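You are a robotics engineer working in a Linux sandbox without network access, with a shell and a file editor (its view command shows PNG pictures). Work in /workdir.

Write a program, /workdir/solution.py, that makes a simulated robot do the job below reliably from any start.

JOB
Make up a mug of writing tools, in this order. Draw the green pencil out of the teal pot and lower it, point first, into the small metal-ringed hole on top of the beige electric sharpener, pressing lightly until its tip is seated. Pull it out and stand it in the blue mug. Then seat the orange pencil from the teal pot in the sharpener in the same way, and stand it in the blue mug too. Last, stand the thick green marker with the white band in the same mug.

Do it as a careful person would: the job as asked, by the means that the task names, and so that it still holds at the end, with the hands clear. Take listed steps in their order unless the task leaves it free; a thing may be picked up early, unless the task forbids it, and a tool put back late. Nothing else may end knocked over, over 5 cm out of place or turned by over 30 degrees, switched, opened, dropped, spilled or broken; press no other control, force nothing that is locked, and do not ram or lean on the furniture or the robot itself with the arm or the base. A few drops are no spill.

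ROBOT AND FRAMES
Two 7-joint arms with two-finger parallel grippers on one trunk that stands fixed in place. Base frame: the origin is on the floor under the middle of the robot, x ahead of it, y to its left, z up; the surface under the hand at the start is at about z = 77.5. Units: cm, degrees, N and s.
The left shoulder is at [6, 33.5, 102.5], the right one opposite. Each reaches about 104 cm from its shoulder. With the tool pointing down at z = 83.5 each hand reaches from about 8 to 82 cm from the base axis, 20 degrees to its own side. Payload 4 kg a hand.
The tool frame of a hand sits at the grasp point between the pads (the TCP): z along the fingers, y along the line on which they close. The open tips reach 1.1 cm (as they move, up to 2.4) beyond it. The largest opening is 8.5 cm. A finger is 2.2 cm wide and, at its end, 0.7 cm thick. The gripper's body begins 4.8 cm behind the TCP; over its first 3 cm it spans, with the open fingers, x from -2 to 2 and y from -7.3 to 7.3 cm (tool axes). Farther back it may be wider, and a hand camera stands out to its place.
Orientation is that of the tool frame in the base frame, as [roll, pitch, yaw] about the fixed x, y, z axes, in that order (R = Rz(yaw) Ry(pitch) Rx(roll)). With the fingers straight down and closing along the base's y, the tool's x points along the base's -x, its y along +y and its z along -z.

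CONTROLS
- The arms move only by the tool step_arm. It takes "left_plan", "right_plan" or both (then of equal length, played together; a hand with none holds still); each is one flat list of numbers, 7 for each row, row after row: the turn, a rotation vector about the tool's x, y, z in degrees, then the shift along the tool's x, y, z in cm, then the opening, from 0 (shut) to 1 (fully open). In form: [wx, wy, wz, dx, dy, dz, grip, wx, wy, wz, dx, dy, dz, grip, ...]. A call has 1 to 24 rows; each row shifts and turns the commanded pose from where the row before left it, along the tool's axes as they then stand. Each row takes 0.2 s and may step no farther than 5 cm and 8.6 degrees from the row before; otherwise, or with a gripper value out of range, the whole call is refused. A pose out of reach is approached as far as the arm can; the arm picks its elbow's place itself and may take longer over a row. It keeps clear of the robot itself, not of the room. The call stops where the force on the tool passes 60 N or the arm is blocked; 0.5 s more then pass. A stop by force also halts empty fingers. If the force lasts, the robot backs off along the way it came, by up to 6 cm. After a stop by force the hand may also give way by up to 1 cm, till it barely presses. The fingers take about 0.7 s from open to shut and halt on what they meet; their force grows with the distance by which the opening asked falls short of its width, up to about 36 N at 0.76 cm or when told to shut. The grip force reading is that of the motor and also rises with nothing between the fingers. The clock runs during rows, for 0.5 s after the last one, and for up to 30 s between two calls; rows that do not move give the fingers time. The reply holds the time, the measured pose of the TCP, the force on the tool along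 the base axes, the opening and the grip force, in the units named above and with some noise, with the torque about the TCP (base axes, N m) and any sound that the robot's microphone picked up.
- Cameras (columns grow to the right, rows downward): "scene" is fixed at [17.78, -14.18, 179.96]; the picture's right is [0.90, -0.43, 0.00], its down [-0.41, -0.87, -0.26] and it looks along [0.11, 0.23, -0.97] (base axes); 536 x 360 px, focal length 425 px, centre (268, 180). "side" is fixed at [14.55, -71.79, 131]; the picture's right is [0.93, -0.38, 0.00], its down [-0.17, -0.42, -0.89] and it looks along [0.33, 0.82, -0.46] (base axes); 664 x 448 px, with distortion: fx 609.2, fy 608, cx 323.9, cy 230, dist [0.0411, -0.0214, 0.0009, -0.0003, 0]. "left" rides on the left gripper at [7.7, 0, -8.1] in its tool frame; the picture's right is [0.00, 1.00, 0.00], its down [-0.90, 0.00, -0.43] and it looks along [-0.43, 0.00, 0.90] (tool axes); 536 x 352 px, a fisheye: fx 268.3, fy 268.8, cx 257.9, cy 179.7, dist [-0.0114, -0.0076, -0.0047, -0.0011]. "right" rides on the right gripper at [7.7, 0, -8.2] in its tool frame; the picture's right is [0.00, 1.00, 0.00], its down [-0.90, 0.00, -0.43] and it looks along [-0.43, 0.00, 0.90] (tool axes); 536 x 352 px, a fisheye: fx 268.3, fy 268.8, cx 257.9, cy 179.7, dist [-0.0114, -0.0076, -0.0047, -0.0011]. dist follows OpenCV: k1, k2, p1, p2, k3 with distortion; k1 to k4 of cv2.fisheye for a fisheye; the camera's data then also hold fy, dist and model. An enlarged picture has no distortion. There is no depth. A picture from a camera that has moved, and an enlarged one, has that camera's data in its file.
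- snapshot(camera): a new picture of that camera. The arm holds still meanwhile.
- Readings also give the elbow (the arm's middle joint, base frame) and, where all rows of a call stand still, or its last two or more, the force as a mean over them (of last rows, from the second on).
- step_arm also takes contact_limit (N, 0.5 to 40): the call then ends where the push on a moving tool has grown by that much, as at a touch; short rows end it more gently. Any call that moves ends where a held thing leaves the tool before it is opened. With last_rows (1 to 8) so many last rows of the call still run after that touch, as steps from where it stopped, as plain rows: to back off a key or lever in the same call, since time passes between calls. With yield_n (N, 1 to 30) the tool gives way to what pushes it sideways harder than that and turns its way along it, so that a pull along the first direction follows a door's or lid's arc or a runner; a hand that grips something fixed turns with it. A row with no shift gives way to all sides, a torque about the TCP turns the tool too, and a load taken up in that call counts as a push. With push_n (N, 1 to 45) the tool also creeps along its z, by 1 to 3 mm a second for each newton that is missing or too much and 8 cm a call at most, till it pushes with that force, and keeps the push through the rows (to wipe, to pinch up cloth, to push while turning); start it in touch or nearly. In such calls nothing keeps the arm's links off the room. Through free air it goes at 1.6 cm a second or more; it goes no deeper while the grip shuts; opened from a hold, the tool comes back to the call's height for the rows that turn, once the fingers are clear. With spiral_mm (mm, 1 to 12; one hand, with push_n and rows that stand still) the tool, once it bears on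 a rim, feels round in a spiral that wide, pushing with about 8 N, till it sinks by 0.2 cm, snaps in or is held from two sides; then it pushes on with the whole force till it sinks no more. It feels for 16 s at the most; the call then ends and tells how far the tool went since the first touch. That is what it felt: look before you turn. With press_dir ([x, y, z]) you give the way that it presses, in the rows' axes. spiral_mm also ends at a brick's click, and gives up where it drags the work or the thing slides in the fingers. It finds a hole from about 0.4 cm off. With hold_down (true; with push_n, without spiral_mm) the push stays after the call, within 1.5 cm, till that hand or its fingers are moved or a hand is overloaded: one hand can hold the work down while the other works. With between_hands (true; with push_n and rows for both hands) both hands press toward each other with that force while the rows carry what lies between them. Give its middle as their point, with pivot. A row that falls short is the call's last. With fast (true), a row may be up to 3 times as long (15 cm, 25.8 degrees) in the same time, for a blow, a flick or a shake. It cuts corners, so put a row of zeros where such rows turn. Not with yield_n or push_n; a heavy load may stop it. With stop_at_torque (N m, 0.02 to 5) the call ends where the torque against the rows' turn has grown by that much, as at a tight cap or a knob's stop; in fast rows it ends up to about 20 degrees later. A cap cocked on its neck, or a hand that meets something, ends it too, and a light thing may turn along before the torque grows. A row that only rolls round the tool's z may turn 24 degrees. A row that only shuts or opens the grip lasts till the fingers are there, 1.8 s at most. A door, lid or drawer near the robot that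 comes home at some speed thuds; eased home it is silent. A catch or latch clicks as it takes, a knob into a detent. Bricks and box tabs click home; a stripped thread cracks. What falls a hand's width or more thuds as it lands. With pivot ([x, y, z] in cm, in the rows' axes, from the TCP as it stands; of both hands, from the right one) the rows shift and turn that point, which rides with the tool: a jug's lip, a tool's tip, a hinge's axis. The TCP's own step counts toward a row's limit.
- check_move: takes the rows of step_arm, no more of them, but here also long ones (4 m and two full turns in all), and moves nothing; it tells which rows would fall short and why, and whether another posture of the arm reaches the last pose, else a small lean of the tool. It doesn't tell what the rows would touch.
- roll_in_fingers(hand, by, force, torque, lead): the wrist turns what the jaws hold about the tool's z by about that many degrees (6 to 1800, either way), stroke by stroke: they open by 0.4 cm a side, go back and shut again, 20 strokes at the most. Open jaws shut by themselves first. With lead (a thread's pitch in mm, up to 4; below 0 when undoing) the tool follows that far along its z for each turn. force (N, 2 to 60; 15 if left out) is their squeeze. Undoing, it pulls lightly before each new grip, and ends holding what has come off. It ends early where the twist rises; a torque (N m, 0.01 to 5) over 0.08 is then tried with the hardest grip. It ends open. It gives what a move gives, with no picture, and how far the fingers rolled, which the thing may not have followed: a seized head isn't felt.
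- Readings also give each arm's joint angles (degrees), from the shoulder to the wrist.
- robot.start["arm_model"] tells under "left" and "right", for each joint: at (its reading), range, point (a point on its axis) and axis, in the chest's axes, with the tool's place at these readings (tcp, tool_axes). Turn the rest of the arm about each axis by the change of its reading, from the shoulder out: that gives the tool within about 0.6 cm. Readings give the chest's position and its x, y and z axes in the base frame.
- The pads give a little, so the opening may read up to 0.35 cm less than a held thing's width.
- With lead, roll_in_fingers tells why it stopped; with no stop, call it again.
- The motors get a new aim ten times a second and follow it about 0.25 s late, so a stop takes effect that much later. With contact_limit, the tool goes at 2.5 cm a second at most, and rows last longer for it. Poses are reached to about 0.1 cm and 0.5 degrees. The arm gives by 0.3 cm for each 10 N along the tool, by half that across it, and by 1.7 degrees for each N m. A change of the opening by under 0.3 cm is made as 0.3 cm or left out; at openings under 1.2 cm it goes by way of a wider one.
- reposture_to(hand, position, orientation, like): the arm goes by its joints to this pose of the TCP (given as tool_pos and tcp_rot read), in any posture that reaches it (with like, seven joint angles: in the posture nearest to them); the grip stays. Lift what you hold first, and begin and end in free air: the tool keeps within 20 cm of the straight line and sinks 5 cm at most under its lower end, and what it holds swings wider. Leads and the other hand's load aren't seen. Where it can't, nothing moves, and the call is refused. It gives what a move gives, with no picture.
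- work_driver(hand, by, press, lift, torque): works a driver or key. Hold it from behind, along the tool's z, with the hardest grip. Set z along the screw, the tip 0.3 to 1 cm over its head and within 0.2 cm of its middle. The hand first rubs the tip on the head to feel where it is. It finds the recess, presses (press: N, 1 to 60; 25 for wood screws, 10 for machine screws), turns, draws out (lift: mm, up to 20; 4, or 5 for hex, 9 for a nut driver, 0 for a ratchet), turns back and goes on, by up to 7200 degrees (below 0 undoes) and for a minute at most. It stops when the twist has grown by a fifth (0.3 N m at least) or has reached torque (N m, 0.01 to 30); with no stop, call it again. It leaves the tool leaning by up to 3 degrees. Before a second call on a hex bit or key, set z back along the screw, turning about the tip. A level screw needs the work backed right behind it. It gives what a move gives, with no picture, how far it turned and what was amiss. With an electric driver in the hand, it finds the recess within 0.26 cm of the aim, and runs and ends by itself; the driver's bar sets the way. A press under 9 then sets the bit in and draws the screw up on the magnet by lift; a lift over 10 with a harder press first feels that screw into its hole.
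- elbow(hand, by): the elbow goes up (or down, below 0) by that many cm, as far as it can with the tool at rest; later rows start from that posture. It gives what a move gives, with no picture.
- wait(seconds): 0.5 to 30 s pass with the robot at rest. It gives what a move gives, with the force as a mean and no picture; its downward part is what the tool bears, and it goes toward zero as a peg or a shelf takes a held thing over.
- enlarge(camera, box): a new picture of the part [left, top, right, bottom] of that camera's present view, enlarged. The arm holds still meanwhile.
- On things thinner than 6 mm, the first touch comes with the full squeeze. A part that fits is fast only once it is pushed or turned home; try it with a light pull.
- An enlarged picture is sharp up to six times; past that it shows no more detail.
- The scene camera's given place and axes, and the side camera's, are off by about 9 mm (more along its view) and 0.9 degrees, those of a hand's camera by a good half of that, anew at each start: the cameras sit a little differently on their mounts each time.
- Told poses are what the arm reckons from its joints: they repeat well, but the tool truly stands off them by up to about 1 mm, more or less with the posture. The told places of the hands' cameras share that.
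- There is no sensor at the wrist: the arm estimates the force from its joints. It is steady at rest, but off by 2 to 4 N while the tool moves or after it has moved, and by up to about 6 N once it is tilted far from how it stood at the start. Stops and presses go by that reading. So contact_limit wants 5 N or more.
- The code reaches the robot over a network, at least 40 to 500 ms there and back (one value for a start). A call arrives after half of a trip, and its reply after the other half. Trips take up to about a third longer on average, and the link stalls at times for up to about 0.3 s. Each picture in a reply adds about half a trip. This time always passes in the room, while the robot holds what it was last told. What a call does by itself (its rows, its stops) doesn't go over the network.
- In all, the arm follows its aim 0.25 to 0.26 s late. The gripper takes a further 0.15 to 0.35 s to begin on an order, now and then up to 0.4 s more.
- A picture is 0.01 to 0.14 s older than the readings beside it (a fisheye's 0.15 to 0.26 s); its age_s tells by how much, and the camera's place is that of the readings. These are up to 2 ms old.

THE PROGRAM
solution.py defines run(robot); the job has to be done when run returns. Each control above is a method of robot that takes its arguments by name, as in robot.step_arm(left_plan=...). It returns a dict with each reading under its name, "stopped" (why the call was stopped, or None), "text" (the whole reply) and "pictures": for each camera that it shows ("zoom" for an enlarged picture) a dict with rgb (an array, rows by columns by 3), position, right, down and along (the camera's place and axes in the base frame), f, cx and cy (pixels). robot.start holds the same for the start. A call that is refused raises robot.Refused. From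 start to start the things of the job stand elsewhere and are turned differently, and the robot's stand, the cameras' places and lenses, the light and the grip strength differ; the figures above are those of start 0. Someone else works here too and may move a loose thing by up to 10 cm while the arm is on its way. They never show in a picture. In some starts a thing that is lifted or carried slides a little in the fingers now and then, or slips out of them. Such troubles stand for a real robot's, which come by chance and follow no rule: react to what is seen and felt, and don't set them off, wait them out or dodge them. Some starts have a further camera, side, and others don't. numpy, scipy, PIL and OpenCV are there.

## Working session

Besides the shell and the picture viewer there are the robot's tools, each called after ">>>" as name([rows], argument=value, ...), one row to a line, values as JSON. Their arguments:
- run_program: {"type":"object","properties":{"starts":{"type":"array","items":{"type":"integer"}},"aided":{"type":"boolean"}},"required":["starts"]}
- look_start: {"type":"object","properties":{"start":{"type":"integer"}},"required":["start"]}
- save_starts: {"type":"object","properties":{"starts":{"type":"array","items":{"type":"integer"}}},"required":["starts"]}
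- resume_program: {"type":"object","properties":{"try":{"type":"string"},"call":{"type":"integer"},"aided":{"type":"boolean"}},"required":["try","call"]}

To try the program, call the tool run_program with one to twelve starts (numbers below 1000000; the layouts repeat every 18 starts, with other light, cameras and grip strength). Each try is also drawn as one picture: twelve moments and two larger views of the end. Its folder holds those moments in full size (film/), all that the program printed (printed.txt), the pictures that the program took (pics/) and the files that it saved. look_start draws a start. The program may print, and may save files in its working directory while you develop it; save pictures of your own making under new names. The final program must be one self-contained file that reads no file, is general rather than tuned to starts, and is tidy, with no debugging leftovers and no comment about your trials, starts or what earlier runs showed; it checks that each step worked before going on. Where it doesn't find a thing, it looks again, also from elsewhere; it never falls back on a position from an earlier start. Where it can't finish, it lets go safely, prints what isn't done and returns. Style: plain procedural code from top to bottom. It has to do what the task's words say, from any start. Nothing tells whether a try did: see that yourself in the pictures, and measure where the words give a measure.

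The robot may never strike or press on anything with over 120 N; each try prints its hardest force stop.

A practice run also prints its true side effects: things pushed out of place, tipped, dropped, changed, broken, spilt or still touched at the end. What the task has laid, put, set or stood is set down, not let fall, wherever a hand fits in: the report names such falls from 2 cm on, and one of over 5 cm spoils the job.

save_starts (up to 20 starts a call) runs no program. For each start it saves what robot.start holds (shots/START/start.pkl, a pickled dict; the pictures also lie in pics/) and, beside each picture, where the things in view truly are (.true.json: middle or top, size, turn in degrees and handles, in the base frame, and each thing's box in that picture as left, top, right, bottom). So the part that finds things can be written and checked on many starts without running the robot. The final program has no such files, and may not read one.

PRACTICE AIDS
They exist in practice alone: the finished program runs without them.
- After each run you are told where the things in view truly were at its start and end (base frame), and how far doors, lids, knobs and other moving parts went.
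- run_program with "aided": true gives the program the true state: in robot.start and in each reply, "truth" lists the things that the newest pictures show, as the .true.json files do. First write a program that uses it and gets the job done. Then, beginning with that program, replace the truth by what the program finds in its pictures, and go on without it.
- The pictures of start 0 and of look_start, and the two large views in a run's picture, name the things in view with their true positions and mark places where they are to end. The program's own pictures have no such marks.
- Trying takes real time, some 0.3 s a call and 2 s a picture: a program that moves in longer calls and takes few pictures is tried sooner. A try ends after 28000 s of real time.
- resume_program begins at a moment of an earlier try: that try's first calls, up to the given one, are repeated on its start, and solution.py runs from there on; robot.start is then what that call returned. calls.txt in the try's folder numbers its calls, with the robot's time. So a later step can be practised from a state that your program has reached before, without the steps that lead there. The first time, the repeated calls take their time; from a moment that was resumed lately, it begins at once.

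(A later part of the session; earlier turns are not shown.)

```bash
cd /workdir && ls && cat build.sh && wc -l src/* && cat src/10_head.py src/20_geometry.py src/30_arms.py
```

```text
aided_v1.py
build.sh
ds.py
dv.py
ed.py
err.pkl
final.py
kin.py
mont.py
pics
rep.py
runs
shots
showlog.py
solution.py
src
start0
sv.py
t2.py
t3.py
t4.py
t5.py
t6.py
tools_truth.py
v
vt.py
#!/bin/sh
cd /workdir
cat src/[1-8]*.py > final.py
if [ "$1" = final ]; then cp final.py solution.py; else cat final.py src/90_dev.py > solution.py; fi
python3 -m pyflakes final.py 2>/dev/null; python3 -c "import ast;ast.parse(open('solution.py').read())"; wc -l final.py
   63 src/10_head.py
  139 src/20_geometry.py
  142 src/30_arms.py
  300 src/40_vision.py
  136 src/50_looking.py
  336 src/60_steps.py
   54 src/90_dev.py
 1170 total
"""Make up a mug of writing tools.

The right hand does the work; the left hand only carries a second camera.
Lengths are in cm, angles in degrees and forces in N, all in the base frame.
A pose is a pair: the place of the TCP and the matrix of the tool's axes.
A rod (a pencil or the marker) is a pair: its lower tip and the unit vector
from there towards its upper end.
"""
import itertools

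import cv2
import numpy as np
from scipy.ndimage import map_coordinates
from scipy.optimize import least_squares
from scipy.spatial.transform import Rotation

HAND, EYE = "right", "left"
UP = np.array([0.0, 0.0, 1.0])

DESK = 77.5
TRAVEL_HEIGHT = DESK + 20.5
BACK_ROW_X, BACK_ROW_TOP = 60.0, DESK + 16.0
LOOKOUTS = [np.array([x, y, DESK + 5.0]) for x in (35.0, 65.0) for y in (-35.0, -10.0, 15.0, 40.0)]

EASY_PLACE, EASY_POSTURE = np.array([42.0, -5.0, DESK + 32.0]), [20.0, 10.0, 0.0, 95.0, -20.0, 60.0, -120.0]

POT = {"name": "pot", "colour": "teal", "radius": 4.0, "bore": 3.6, "rim": DESK + 10.0, "floor": DESK + 0.5}
MUG = {"name": "mug", "colour": "blue", "radius": 3.9, "bore": 3.5, "rim": DESK + 9.5, "floor": DESK + 0.7}
MUG_HANDLE = 7.7
SHARPENER_TOP = DESK + 10.0
SEAT_DEPTH, SEAT_FORCE = 5.0, 4.0
RING_HEIGHT, RING_RADIUS, RING_WIDTH = SHARPENER_TOP + 0.1, 1.15, 0.56

# "paint" lists the coloured stretches, measured from the tip.
PENCIL = {"length": 17.6, "radius": 0.38, "paint": [(1.7, 16.0)]}
GREEN_PENCIL = dict(PENCIL, name="green pencil", colour="green")
ORANGE_PENCIL = dict(PENCIL, name="orange pencil", colour="orange")
MARKER = {"name": "marker", "colour": "green", "length": 13.0, "radius": 0.75,
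          "paint": [(0.0, 6.7), (10.2, 13.0)]}

# How far from its tip a rod is gripped, and the angle between it and the fingers.
STANDING_GRIP, STANDING_SLANT = 14.8, 32.0
LYING_GRIP, LYING_SLANT, LYING_TCP_HEIGHT = 12.4, 45.0, 2.6
FULL_OPENING = 8.5
LEAN_IN_CUP = 9.0

# Limits on log(red / green) and log(blue / green), relative to the colour of the desk.
COLOURS = {
    "green": ((-1.0, -0.2), (-0.7, -0.06)),
    "teal": ((-1.5, -0.25), (0.0, 0.27)),
    "blue": ((-1.5, -0.06), (0.36, 1.5)),
    "orange": ((0.24, 0.62), (-1.5, -0.36)),
    "pink": ((0.19, 0.5), (-0.08, 0.17)),
}

link = {}       # the robot and its latest readings
arms = {}       # for each hand: its opening, its reach and its camera
world = {}      # where the pot, the mug, the pencils in them and the sharpener's ring were seen
held = {}       # the thing in the hand, and its rod in tool axes


class Setback(Exception):
    """A step did not work out, so things have to be looked at afresh."""


# ---------------------------------------------------------------- geometry

def unit(v):
    return np.asarray(v, float) / np.linalg.norm(v)


def apart(a, b):
    return float(np.linalg.norm(np.asarray(a) - b))


def heading(azimuth):
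    a = np.radians(azimuth)
    return np.stack([np.cos(a), np.sin(a), np.zeros_like(a)], -1)


def azimuth_of(v):
    return float(np.degrees(np.arctan2(v[1], v[0])))


def leaning(azimuth, lean):
    return heading(azimuth) * np.sin(np.radians(lean)) + UP * np.cos(np.radians(lean))


def angle_between(a, b):
    return float(np.degrees(np.arctan2(np.linalg.norm(np.cross(a, b)), np.dot(a, b))))


def at_height(point, z):
    return np.array([point[0], point[1], z])


def turn_onto(a, b):
    """The smallest rotation that takes direction a to direction b."""
    axis = np.cross(a, b)
    axis = axis / max(np.linalg.norm(axis), 1e-9)
    return Rotation.from_rotvec(axis * angle_between(a, b), degrees=True).as_matrix()


def pointing(azimuth, tilt):
    """Tool axes with the fingers tilted from straight down towards an azimuth, camera behind."""
    z, y = leaning(azimuth, 180.0 - tilt), heading(azimuth + 90.0)
    return np.column_stack([np.cross(y, z), y, z])


def shifted(pose, offset):
    return pose[0] + offset, pose[1]


def in_room(rod, pose):
    return pose[0] + pose[1] @ rod[0], pose[1] @ rod[1]


def in_tool(rod, pose):
    return pose[1].T @ (rod[0] - pose[0]), pose[1].T @ rod[1]


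def holding_pose(grip, rod, azimuth):
    """The pose that puts a gripped rod (in tool axes) where the other rod is."""
    axes = pointing(azimuth, angle_between(-grip[1], UP))
    axes = turn_onto(axes @ grip[1], rod[1]) @ axes
    return rod[0] - axes @ grip[0], axes


def roll_between(start, goal):
    """The turn about the tool's z, in radians, that is left once that axis has been swung over."""
    swung = turn_onto(start[:, 2], goal[:, 2]) @ start
    return Rotation.from_matrix(swung.T @ goal).as_rotvec()[2]


def straight_path(start, goal, step=3.0, long_way=False):
    """Poses from just after start to goal; the tool rolls the short or the long way round."""
    swing = Rotation.from_matrix(turn_onto(start[1][:, 2], goal[1][:, 2]))
    roll = roll_between(start[1], goal[1])
    roll -= long_way * np.sign(roll) * 2 * np.pi
    count = int(max(apart(start[0], goal[0]) / step, np.degrees(np.hypot(swing.magnitude(), roll)) / 7.5)) + 1
    return [(start[0] + share * (goal[0] - start[0]),
             Rotation.from_rotvec(share * swing.as_rotvec()).as_matrix() @ start[1]
             @ Rotation.from_rotvec(share * roll * UP).as_matrix())
            for share in np.arange(1, count + 1) / count]


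def path_through(poses, step=3.0):
    return [pose for a, b in zip(poses, poses[1:]) for pose in straight_path(a, b, step)]


def closest_to_lines(origins, directions):
    """The point nearest to several lines, and its distance from each."""
    across = [np.eye(3) - np.outer(d, d) for d in directions]
    point = np.linalg.lstsq(sum(across), sum(a @ o for a, o in zip(across, origins)), rcond=None)[0]
    return point, np.array([np.linalg.norm(a @ (point - o)) for a, o in zip(across, origins)])


def distance_to_segment(points, a, b):
    share = np.clip((points - a) @ (b - a) / np.dot(b - a, b - a), 0, 1)
    return np.linalg.norm(points - a - share[..., None] * (b - a), axis=-1)


# ---------------------------------------------------------------- keeping clear

def hand_balls(opening):
    """Balls (x, y, z, radius) in tool axes that cover the fingers, the camera and the wrist."""
    balls = [(8.3, 0.0, -9.5, 2.9), (5.0, 0.0, -11.0, 2.5), (-5.5, 0.0, -10.0, 2.0)]
    balls += [(0.0, 0.0, z, 4.6) for z in range(-11, -33, -4)]
    for side in (-1, 1):
        balls += [(x, side * (opening / 2 + 0.35), z, 0.55) for x in (-0.6, 0.6) for z in (1.8, 0.6, -0.6)]
        balls += [(0.0, side * (opening / 2 + 1.4), z, 1.5) for z in (-2.2, -4.0)]
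        balls += [(0.0, side * y, -6.8, 2.3) for y in (1.5, 4.5)] + [(5.5, side * 2.5, -17.5, 3.0)]
    return np.array(balls)


def rod_balls(thing, rod):
    return np.array([[*(rod[0] + along * rod[1]), thing["radius"]] for along in np.linspace(0, thing["length"], 16)])


def swept(balls, poses):
    return np.vstack([np.column_stack([place + balls[:, :3] @ axes.T, balls[:, 3]]) for place, axes in poses])


def gap_to_pencils(balls, pencils):
    gaps = [distance_to_segment(balls[:, :3], foot, top) - balls[:, 3] - PENCIL["radius"] for foot, top in pencils]
    return float(np.min(gaps)) if gaps else np.inf


def gap_to_furniture(balls):
    """The smallest gap between the balls and the cups or the machines at the back of the desk."""
    centres = balls[:, :3]
    outlines = [(BACK_ROW_X - centres[:, 0], BACK_ROW_TOP)]
    for cup, radius, top in ((POT, POT["radius"], POT["rim"]), (MUG, MUG["radius"], MUG["rim"]),
                             (MUG, MUG_HANDLE, MUG["rim"] - 1.5)):
        outlines.append((np.linalg.norm(centres[:, :2] - world[cup["name"]][:2], axis=1) - radius, top))
    return min(float(np.min(np.hypot(np.maximum(aside, 0), np.maximum(centres[:, 2] - top, 0)) - balls[:, 3]))
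               for aside, top in outlines)


def standing_pencils():
    return [(world[name] + foot, world[name] + top) for name, pencils in world["pencils"].items()
            for foot, top in pencils]


# ---------------------------------------------------------------- moving the arms

def command(name, **arguments):
    reply = getattr(link["robot"], name)(**arguments)
    link["readings"].update(reply)
    return reply


def tool_pose(hand=HAND):
    readings = link["readings"]
    return (np.array(readings[hand + "_tool_pos"], float),
            Rotation.from_euler("xyz", readings[hand + "_tcp_rot"], degrees=True).as_matrix())


def rows_along(hand, path):
    poses = [tool_pose(hand)] + path
    return np.array([[*Rotation.from_matrix(a[1].T @ b[1]).as_rotvec(degrees=True), *(a[1].T @ (b[0] - a[0])),
                      arms[hand]["opening"] / FULL_OPENING] for a, b in zip(poses, poses[1:])])


def follow(hand, path, **limits):
    """Moves along a path; gives the reason if the arm was stopped on the way."""
    rows = rows_along(hand, path)
    for first in range(0, len(rows), 24):
        plan = {hand + "_plan": rows[first:first + 24].ravel().tolist()}
        stopped = command("step_arm", **plan, **limits)["stopped"]
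        if stopped:
            return stopped
    return None


def complete(hand, path, **limits):
    stopped = follow(hand, path, **limits)
    if stopped or apart(tool_pose(hand)[0], path[-1][0]) > 1.5:
        raise Setback(stopped or f"the {hand} hand fell short")


def move_to(pose, step=3.0, **limits):
    complete(HAND, straight_path(tool_pose(), pose, step), **limits)


def feel_along(offset, step):
    """Moves the hand slowly by an offset; tells whether it met something on the way."""
    path = straight_path(tool_pose(), shifted(tool_pose(), offset), step)
    return follow(HAND, path, contact_limit=5) is not None


def set_opening(opening):
    arms[HAND]["opening"] = opening
    follow(HAND, [tool_pose()] * 2)


def upward_force(seconds=0.5):
    return command("wait", seconds=seconds)[HAND + "_mean force"][2]


def arm_azimuth(point, hand=HAND):
    return azimuth_of(point - arms[hand]["shoulder"])


def within_arms_length(hand, poses):
    arm = arms[hand]
    return all(28.0 < apart(place - arm["hand_length"] * axes[:, 2], arm["shoulder"]) < arm["length"] - 1.5
               for place, axes in poses)


def in_reach(hand, path):
    picked = [path[i] for i in np.unique(np.rint(np.linspace(0, len(path) - 1, 24)).astype(int))]
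    try:
        reply = link["robot"].check_move(**{hand + "_plan": rows_along(hand, picked).ravel().tolist()})
    except link["robot"].Refused:
        return False
    return "every row is in reach" in reply["text"]


def raised(hand, pose, load=None):
    """The pose, lifted as far as needed for the hand and its load to pass over everything."""
    balls = hand_balls(arms[hand]["opening"])
    if load:
        balls = np.vstack([balls, rod_balls(load["thing"], load["rod"])])
    balls = swept(balls, [pose])
    return shifted(pose, UP * max(0.0, world["travel_height"] - np.min(balls[:, 2] - balls[:, 3])))


def high_path(hand, goal, long_way):
    start = tool_pose(hand)
    poses = [start] + straight_path(start, goal, long_way=long_way)
    poses = [start] + [raised(hand, pose, held if hand == HAND else None) for pose in poses] + [goal]
    distinct = [b for a, b in zip(poses, poses[1:]) if apart(a[0], b[0]) + apart(a[1], b[1]) > 1e-3]
    return path_through([start] + (distinct or [goal]), 4.0)


def ways_round(hand, goal):
    """The two ways to roll the wrist to the goal, the one that suits its last joint first."""
    start = tool_pose(hand)
    roll = np.degrees(roll_between(start[1], goal[1]))
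    swing = arm_azimuth(goal[0], hand) - arm_azimuth(start[0], hand)
    long_first = abs(link["readings"][hand + "_joint angles"][6] - roll - swing) > 180.0
    return long_first, not long_first


def first_route(hand, plans):
    for plan in plans:
        for long_way in ways_round(hand, plan[0]):
            path = high_path(hand, plan[0], long_way)
            if in_reach(hand, path + path_through(plan)):
                return plan, path
    return None


def unwind_arm():
    """Takes the working arm to an easy posture high over the desk."""
    move_to(shifted(raised(HAND, tool_pose(), held), 6.0 * UP))
    place, axes = EASY_PLACE + (UP * 8.0 if held else 0.0), pointing(80.0, 25.0)
    try:
        command("reposture_to", hand=HAND, position=place.tolist(), like=EASY_POSTURE,
                orientation=Rotation.from_matrix(axes).as_euler("xyz", degrees=True).tolist())
    except link["robot"].Refused as refusal:
        raise Setback(f"the arm cannot unwind: {refusal}")


def travel(hand, plans):
    """Goes over everything to the first pose of the first plan whose poses are all in reach."""
    plans = list(itertools.islice((plan for plan in plans if within_arms_length(hand, plan)), 24))
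    if hand == HAND and abs(link["readings"][hand + "_joint angles"][2]) > 25.0:
        command("elbow", hand=hand, by=25.0)
    route = first_route(hand, plans[:4])
    if plans and not route and hand == HAND:
        unwind_arm()
        route = first_route(hand, plans)
    if not route:
        raise Setback(f"the {hand} hand cannot reach")
    complete(hand, route[1])
    return route[0]


def park(hand):
    side = 1.0 if hand == EYE else -1.0
    places = [np.array([x, side * y, DESK + 41.0]) for x, y in ((42.0, 66.0), (45.0, 58.0), (45.0, 30.0))]
    travel(hand, [[(place, pointing(50.0, 0.0))] for place in (places if hand == EYE else places[::-1])])
```

```bash
cd /workdir && cat src/40_vision.py
```

```text
# ---------------------------------------------------------------- reading pictures

def project(view, points):
    offset = np.asarray(points, float) - view["position"]
    depth = np.maximum(offset @ view["along"], 1e-3)
    x, y = offset @ view["right"] / depth, offset @ view["down"] / depth
    radius = np.hypot(x, y) + 1e-9
    scale = 1.0
    if view.get("model") == "fisheye":
        t = np.arctan(radius)
        scale = t * np.polyval([*view["dist"][::-1], 1.0], t * t) / radius
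    return np.stack([view["cx"] + view["f"] * x * scale,
                     view["cy"] + view.get("fy", view["f"]) * y * scale], -1)


def sight_line(view, pixel):
    return unit(view["along"] + view["right"] * (pixel[0] - view["cx"]) / view["f"]
                + view["down"] * (pixel[1] - view["cy"]) / view["f"])


def sample(view, image, points):
    """The image's values where the points appear; NaN outside the picture."""
    pixels = project(view, points)
    values = map_coordinates(image, pixels.reshape(-1, 2).T[::-1], order=1, cval=np.nan)
    return values.reshape(pixels.shape[:-1])


def mean_seen(values, least=0.3):
    """Mean over the last axis of the values that are in the picture; 0 where too few are."""
    seen = np.isfinite(values).sum(-1)
    return np.nansum(values, -1) / np.maximum(seen, 1) * (seen >= least * values.shape[-1])


def with_colours(picture, desk_colour):
    logs = np.log(cv2.GaussianBlur(picture["rgb"].astype(np.float32), (0, 0), 1.0) + 6)
    return dict(picture, redness=logs[..., 0] - logs[..., 1] - np.float32(desk_colour[0]),
                blueness=logs[..., 2] - logs[..., 1] - np.float32(desk_colour[1]))


def colour_mask(view, colour):
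    mask = np.ones_like(view["redness"])
    for image, (low, high) in zip((view["redness"], view["blueness"]), COLOURS[colour]):
        mask *= np.clip(0.5 + np.minimum(image - low, high - image) / 0.08, 0, 1)
    return mask


def level_grid(centre, half, step):
    ticks = np.arange(-half, half + step / 2, step)
    x, y = np.meshgrid(ticks, ticks)
    return centre + np.stack([x, y, np.zeros_like(x)], -1)


def best_on_grid(score, centre, half, steps):
    """The level point near centre with the highest score, searched coarse to fine."""
    for step in steps:
        grid = level_grid(centre, half, step).reshape(-1, 3)
        scores = score(grid)
        centre, half = grid[np.argmax(scores)], 1.5 * step
    return centre, float(scores.max())


def find_cup(cup, view, around, reach):
    """The centre of the pot's or the mug's rim and how well it fits, or None."""
    paint = colour_mask(view, cup["colour"])
    edge = np.clip((view["blueness"] - 0.11) / 0.2, 0, 1) * (view["redness"] < 0.05)
    radius, rim = cup["radius"], cup["rim"]
    turns = np.arange(0.0, 360.0, 10.0)
    front, back = np.cos(np.radians(turns)) > 0.4, np.cos(np.radians(turns)) < 0.1

    def score(centres):
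        to_camera = view["position"] - centres
        spokes = heading(np.degrees(np.arctan2(to_camera[:, 1], to_camera[:, 0]))[:, None] + turns)

        def circle(image, r, below=0.0, part=slice(None)):
            return sample(view, image, centres[:, None] + r * spokes[:, part] - below * UP)

        wall = sum(mean_seen(circle(paint, radius, below, front)) for below in (0.5, 3.0)) / 2
        outside = mean_seen(circle(paint, radius + 0.6, 0.0, back))
        if cup is POT:
            return mean_seen(circle(paint, radius - 0.25)) + wall / 2 - outside - mean_seen(
                circle(paint, radius + 1.5, 0.0, back))
        lip = np.maximum(circle(edge, radius - 0.05), circle(edge, radius + 0.1))
        inside = np.maximum(circle(edge, radius - 0.35), circle(edge, radius - 0.9))
        return mean_seen(lip - inside, 0.4) + wall / 3 - outside / 2

    centre, best = best_on_grid(score, at_height(around, rim), reach, (0.25, 0.07))
    return (centre, best) if best > 0.45 else None


def find_ring(view, around, reach):
    """The centre of the sharpener's grey ring, or None."""
    grey = np.clip(view["blueness"], -0.1, 0.25)
    spokes = heading(np.arange(0.0, 360.0, 7.5))

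    def score(centres):
        def circle(r):
            return sample(view, grey, centres[:, None] + r * spokes)

        edge = RING_WIDTH / 2
        ring = (circle(RING_RADIUS - edge / 2) + circle(RING_RADIUS + edge / 2)) / 2
        beside = np.maximum(circle(RING_RADIUS - 2 * edge), circle(RING_RADIUS + 2 * edge))
        return mean_seen(np.clip(ring - beside, -0.08, 0.08), 0.6) / 0.08

    centre, best = best_on_grid(score, at_height(around, RING_HEIGHT), reach, (0.2, 0.05))
    if best < 0.35:
        return None
    radii = np.arange(0.5, 1.85, 0.02)
    for _ in range(3):
        profile = sample(view, grey, centre + radii[None, :, None] * spokes[:, None])
        inside = np.abs(radii - RING_RADIUS) < RING_WIDTH / 4
        level = np.median(profile[:, inside], axis=1, keepdims=True)
        housing = np.median(profile[:, radii > 1.65], axis=1, keepdims=True)
        usable = (level - housing)[:, 0] > 0.04
        if usable.sum() < len(spokes) / 2:
            return None
        on_ring = np.clip((profile - housing) / (level - housing + 1e-6), 0, 1)[usable]
        outer = RING_RADIUS + 0.02 * on_ring[:, radii > RING_RADIUS].sum(1)
        inner = RING_RADIUS - 0.02 * on_ring[:, radii < RING_RADIUS].sum(1)
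        along = spokes[usable, :2]
        stretch = np.column_stack([along[:, 0] ** 2 - along[:, 1] ** 2, along[:, 0] * along[:, 1]])
        fit = least_squares(lambda p: along @ p[:2] + p[2] + stretch @ p[3:] - (outer + inner) / 2,
                            [0, 0, RING_RADIUS, 0, 0], loss="cauchy", f_scale=0.02)
        centre = centre + [*fit.x[:2], 0.0]
    return centre, best


def eraser_pixels(view, around):
    size = 0.7 * view["f"] / apart(view["position"], around)
    disc = cv2.getStructuringElement(cv2.MORPH_ELLIPSE, (int(0.2 * size) * 2 + 1,) * 2)
    mask = cv2.morphologyEx((colour_mask(view, "pink") > 0.5).astype(np.uint8), cv2.MORPH_OPEN, disc)
    _, _, stats, centres = cv2.connectedComponentsWithStats(mask)
    return [centre for (_, _, width, height, area), centre in zip(stats[1:], centres[1:])
            if 0.3 * size ** 2 < area and max(width, height) < 2.3 * size]


def find_erasers(views, around, slack):
    """Erasers near a point that several views agree on: (place, {view number: pixel}) each."""
    pixels = [eraser_pixels(view, around) for view in views]
    found = []
    for i, j in itertools.combinations(range(len(views)), 2):
        for a, b in itertools.product(pixels[i], pixels[j]):
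            point, misses = closest_to_lines([views[i]["position"], views[j]["position"]],
                                             [sight_line(views[i], a), sight_line(views[j], b)])
            if misses.max() > slack or apart(point[:2], around[:2]) > 11 or abs(point[2] - around[2]) > 7:
                continue
            seen = {}
            for k, view in enumerate(views):
                limit = 2 * slack * view["f"] / apart(view["position"], point)
                near = min(pixels[k], key=lambda p: apart(p, project(view, point)), default=None)
                if near is not None and apart(near, project(view, point)) < limit:
                    seen[k] = tuple(near)
            if len(seen) >= max(2, len(views) - 2):
                point, misses = closest_to_lines([views[k]["position"] for k in seen],
                                                 [sight_line(views[k], p) for k, p in seen.items()])
                found.append((misses.mean() / slack - len(seen), point, seen))
    erasers, used = [], set()
    for _, point, seen in sorted(found, key=lambda f: f[0]):
        if not used & set(seen.items()):
            erasers.append((point, seen))
            used |= set(seen.items())
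    return erasers


def remounted(view, error):
    """The view of a hand camera that sits off its told place by a shift and a turn in tool axes."""
    turn = Rotation.from_rotvec(view["tool"] @ error[3:], degrees=True)
    return dict(view, position=view["position"] + view["tool"] @ error[:3],
                **{axis: turn.apply(view[axis]) for axis in ("right", "down", "along")})


def fit_mount(views, erasers):
    """The mount error that makes the views agree on the erasers, and the misfit that is left."""
    def misses(error):
        moved = [remounted(view, error) for view in views]
        return np.concatenate([
            closest_to_lines([moved[k]["position"] for k in seen],
                             [sight_line(moved[k], p) for k, p in seen.items()])[1]
            for _, seen in erasers])

    fit = least_squares(lambda e: np.r_[misses(e) / 0.06, e / 0.4], np.zeros(6), loss="soft_l1")
    return fit.x, float(np.median(misses(fit.x)))


def trace_rod(thing, view, rod, stretch, slack):
    """Finds a rod's paint beside where it is expected.

    stretch is the part to look at, measured from the tip; slack is how far aside each end of
    that part may lie. Gives points on the seen centre line: (first paint, last paint).
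    """
    tip, up = rod
    across = unit(np.cross(up, tip - view["position"]))
    step, radius = 0.04, thing["radius"]
    along = np.arange(stretch[0], stretch[1], 0.1)
    half = int((max(slack) + 2.5 * radius) / step)
    aside = step * np.arange(-half, half + 1)
    strip = np.nan_to_num(sample(view, colour_mask(view, thing["colour"]),
                                 tip + along[:, None, None] * up + aside[None, :, None] * across))

    offsets = step * np.arange(-int(2 * radius / step), int(2 * radius / step) + 1)
    core, flank = np.abs(offsets) < 0.8 * radius, np.abs(offsets) > 1.35 * radius
    ridge = cv2.filter2D(strip, -1, (core / core.sum() - flank / flank.sum())[None])
    share = (along - along[0]) / (along[-1] - along[0])
    ends = np.array(list(itertools.product(*(np.arange(-s, s + 0.01, 0.12) for s in slack))))
    lines = ends[:, :1] * (1 - share) + ends[:, 1:] * share
    rows = np.arange(len(along))
    line = lines[np.argmax(ridge[rows, np.rint(lines / step).astype(int) + half].sum(1))]

    for _ in range(2):
        band = strip * (np.abs(aside - line[:, None]) < 1.7 * radius)
        width = band.sum(1) * step
        painted = (width > radius) & (ridge[rows, np.rint(line / step).astype(int).clip(-half, half) + half] > 0.3)
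        if painted.sum() < 25:
            return None
        middle = band[painted] @ aside / band[painted].sum(1)
        fit = least_squares(lambda p: np.polyval(p, along[painted]) - middle,
                            np.polyfit(along, line, 1), loss="cauchy", f_scale=0.03)
        line = np.polyval(fit.x, along)
    solid = np.flatnonzero(np.convolve(painted, np.ones(7), "valid") == 7)
    if len(solid) == 0:
        return None
    return [tip + along[i] * up + line[i] * across for i in (solid[0], solid[-1] + 6)]


def line_from_traces(traces, guess):
    """The line that several (view, trace) pairs show: its point nearest to the guessed tip, and its direction."""
    normals = np.array([unit(np.cross(a - view["position"], b - view["position"])) for view, (a, b) in traces])
    up = np.linalg.svd(normals)[2][-1]
    up = up * np.sign(up @ guess[1])
    levels = [normal @ view["position"] for normal, (view, _) in zip(normals, traces)]
    return np.linalg.lstsq(np.vstack([normals, up]), [*levels, up @ guess[0]], rcond=None)[0], up


def along_line(line, view, point):
    """How far along the line the camera's sight line through the point passes it."""
    sight = unit(point - view["position"])
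    return float((closest_to_lines([line[0], point], [line[1], sight])[0] - line[0]) @ line[1])


def find_standing(thing, views, erasers):
    """The rod of the pencil of this colour that hangs from one of the erasers, or None."""
    masks = [colour_mask(view, thing["colour"]) for view in views]
    ups = level_grid(UP, 1.0, 0.04).reshape(-1, 3)
    ups /= np.linalg.norm(ups, axis=1, keepdims=True)
    best, guess = 0.6, None
    for eraser in erasers:
        points = eraser - ups[:, None] * np.arange(2.5, 7.5, 0.5)[:, None]
        scores = [mean_seen(sample(view, mask, points)) for view, mask in zip(views, masks)]
        scores = np.average(np.sort(scores, axis=0), axis=0, weights=[0.2] + [1.0] * (len(views) - 1))
        if scores.max() > best:
            best, up = scores.max(), unit(ups[scores > scores.max() - 0.02].mean(0))
            guess = (eraser - (thing["length"] - 0.3) * up, up)
    if guess is None:
        return None
    traces = [(view, trace_rod(thing, view, guess, (9.5, 16.0), (0.6, 0.3))) for view in views]
    traces = [(view, trace) for view, trace in traces if trace]
    if len(traces) < 2:
        return guess
    rod = line_from_traces(traces, guess)
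    top, guessed_top = (tip + thing["length"] * up for tip, up in (rod, guess))
    return rod if apart(top, guessed_top) < 0.4 and angle_between(rod[1], guess[1]) < 6 else guess


def marker_stands_in(cup, views):
    """Whether the views agree on something thick and green that sticks out of the cup."""
    points = np.vstack([level_grid(at_height(world[cup["name"]], cup["floor"] + z), 6.0, 0.25).reshape(-1, 3)
                        for z in (9.8, 10.6, 11.4)])
    spokes = 0.8 * MARKER["radius"] * heading(np.arange(0.0, 360.0, 30.0))[:, :2]
    scores = [mean_seen(sample(view, colour_mask(view, MARKER["colour"]),
                               points[:, None] + spokes @ np.array([view["right"], view["down"]])))
              for view in views]
    return np.mean(scores, axis=0).max() > 0.72


def find_lying(thing, view, around, reach):
    """The middle of a rod that lies on the desk and the direction away from its tip, or None."""
    step, radius, length = 0.2, thing["radius"], thing["length"]
    grid = level_grid(at_height(around, DESK + radius), reach + length / 2, step)
    paint, pink = (np.nan_to_num(sample(view, cv2.blur(colour_mask(view, colour), (2, 2)), grid))
                   for colour in (thing["colour"], "pink"))
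    if paint.sum() * step ** 2 < 3:
        return None
    kernel = level_grid(np.zeros(3), step * int(length / 2 / step + 6), step)
    best, found = 0.55, None
    for azimuth in np.arange(0.0, 360.0, 3.0):
        along = kernel @ heading(azimuth) + length / 2
        aside = np.abs(kernel @ heading(azimuth + 90))
        on_rod, core = (along > 0) & (along < length), aside < 0.75 * radius
        painted = core & np.any([(along > a) & (along < b) for a, b in thing["paint"]], axis=0)
        bare = core & ~painted & (along > -1) & (along < length + 1)
        flank = on_rod & (aside > 1.3 * radius) & (aside < 1.3 * radius + 0.6)
        score = cv2.filter2D(paint, -1, painted / painted.sum() - flank / flank.sum() - 0.5 * bare / bare.sum())
        if thing is not MARKER:
            eraser = core & on_rod & (along > length - 0.7)
            score += 0.2 * cv2.filter2D(pink, -1, eraser / eraser.sum())
        place = np.unravel_index(np.argmax(score), score.shape)
        if score[place] > best:
            best, found = score[place], (grid[place], heading(azimuth))
    return found
```

```bash
cd /workdir && cat src/50_looking.py
```

```text
# ---------------------------------------------------------------- looking round

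def look(hand, points, margin):
    """An enlarged picture of the points and their surroundings, from where the hand is."""
    command("wait", seconds=0.5)
    (place, axes), camera = tool_pose(hand), arms[hand]["camera"]
    points = (np.atleast_2d(points) - place) @ axes
    pixels = project(camera, points)
    spare = margin * camera["f"] / np.linalg.norm(points - camera["position"], axis=1, keepdims=True)
    size = np.array(camera["rgb"].shape[1::-1])
    low = np.clip((pixels - spare).min(0), 0, size - 40)
    high = np.clip((pixels + spare).max(0), low + 40, size)
    picture = command("enlarge", camera=hand, box=[int(edge) for edge in (*low, *high)])["pictures"]["zoom"]
    return remounted(with_colours(dict(picture, tool=axes), arms[hand]["desk_colour"]), arms[hand]["mount_error"])


def aiming_pose(hand, target, azimuth, tilt, distance):
    axes, camera = pointing(azimuth, tilt), arms[hand]["camera"]
    return target - axes @ (camera["position"] + distance * camera["along"]), axes


def look_at(target, turn, tilt, distance, margin):
    """A picture of the target, with the hand turned by about so much from the arm's direction."""
    choices = sorted(itertools.product(range(0, 50, 10), (0, -15, 15, -30, -50)), key=lambda c: c[0] + abs(c[1]) / 2)
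    poses = [aiming_pose(HAND, target, arm_azimuth(target) + turn + aside, tilt + flatter, distance)
             for flatter, aside in choices]
    travel(HAND, [[raised(HAND, pose, held)] for pose in poses])
    if not held and arms[HAND]["opening"] < FULL_OPENING:
        set_opening(FULL_OPENING)
    return look(HAND, target, margin)


def search(find, first):
    """Looks over the desk, nearest lookout first, till a second and closer look confirms a find."""
    lookouts = [at_height(first, DESK + 5.0)] + sorted(LOOKOUTS, key=lambda spot: apart(spot[:2], first[:2]))
    for (turn, tilt), spot in itertools.product(((40, -10), (90, 5)), lookouts):
        try:
            found = find(look_at(spot, turn, tilt, 40.0, 19.0), spot, 17.0)
            found = found and find(look_at(found[0], turn + 20, tilt, 32.0, 11.0), found[0], 3.0)
        except Setback:
            check_grip()
            continue
        if found:
            return found
    return None


def search_for_cup(cup, first):
    found = search(lambda *where: find_cup(cup, *where), first)
    if not found:
        raise Setback(f"the {cup['name']} is not to be seen")
    world[cup["name"]] = found[0]


def search_for_ring(first):
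    found = search(find_ring, first)
    if not found:
        raise Setback("the sharpener is not to be seen")
    world["ring"] = found[0]


def views_round(cup, stations, tolerance):
    """Pictures of a cup from several sides, all taken while it stood in one place."""
    for _ in range(4):
        views, centres = [], []
        for station in stations:
            views.append(look_at(world[cup["name"]] + 4.0 * UP, *station, 10.0))
            found = find_cup(cup, views[-1], world[cup["name"]], 3.0)
            if not found or (centres and apart(found[0], centres[0]) > tolerance):
                search_for_cup(cup, world[cup["name"]])
                break
            centres.append(found[0])
        else:
            world[cup["name"]] = np.mean(centres, axis=0)
            return views
    raise Setback(f"the {cup['name']} does not keep still")


def calibrate_camera():
    """Finds how the working hand's camera sits on its mount, from the erasers in the pot."""
    for turn in (0, 12, 24):
        arms[HAND]["mount_error"] = np.zeros(6)
        stations = [(20 + turn, -8, 28.0), (25 + turn, 25, 20.0), (60 + turn, 5, 32.0),
                    (100 + turn, 25, 22.0), (110, -8, 22.0)]
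        views, error = views_round(POT, stations, 3.5), np.zeros(6)
        for slack in (1.0, 0.4, 0.2):
            erasers = find_erasers([remounted(view, error) for view in views], world["pot"] + 7.5 * UP, slack)
            if len(erasers) < 3:
                break
            error, misfit = fit_mount(views, erasers)
        else:
            if misfit < 0.06:
                arms[HAND]["mount_error"] = error
                return
    raise Setback("the hand's camera could not be calibrated")


def inspect(cup, turn=0):
    """Looks at a cup from three sides and notes the pencils in it; gives the views and their erasers."""
    widest = np.interp(apart(world[cup["name"]][:2], arms[HAND]["shoulder"][:2]), [55.0, 82.0], [102.0, 55.0])
    turns = np.linspace(15.0, widest, 3) + turn
    views = views_round(cup, list(zip(turns, (22, 14, 22), (27.0,) * 3)), 1.2)
    centre, other = world[cup["name"]], world["pot" if cup is MUG else "mug"]
    erasers = [point for point, _ in find_erasers(views, centre + 7.5 * UP, 0.25)]
    pencils = []
    for top in (point - centre for point in erasers if apart(point[:2], centre[:2]) < apart(point[:2], other[:2])):
        on_rim = heading(azimuth_of(top)) * (cup["bore"] - PENCIL["radius"])
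        pencils.append((top + unit(on_rim - top) * PENCIL["length"], top + 0.3 * UP))
    world["pencils"][cup["name"]] = pencils
    return views, erasers


def look_in_cup(thing, cup, turn=0):
    """Whether the thing stands in the cup, and its rod if it is a pencil."""
    views, erasers = inspect(cup, turn)
    if thing is MARKER:
        return marker_stands_in(cup, views), None
    rod = find_standing(thing, views, erasers)
    inside = rod is not None and apart(rod[0][:2], world[cup["name"]][:2]) < cup["radius"] + 1.0
    return inside and rod[0][2] < cup["floor"] + 2.0, rod


def locate(thing, cups, near):
    """Where the thing is: the cup that it stands in (None on the desk) and its rod."""
    for turn in (0, 18):
        for cup in cups:
            inside, rod = look_in_cup(thing, cup, turn)
            if inside:
                return cup, rod
        found = search(lambda *where: find_lying(thing, *where), near)
        if found:
            return None, (found[0] - found[1] * thing["length"] / 2, found[1])
        cups = (MUG, POT)
    raise Setback(f"the {thing['name']} is not to be seen")
```

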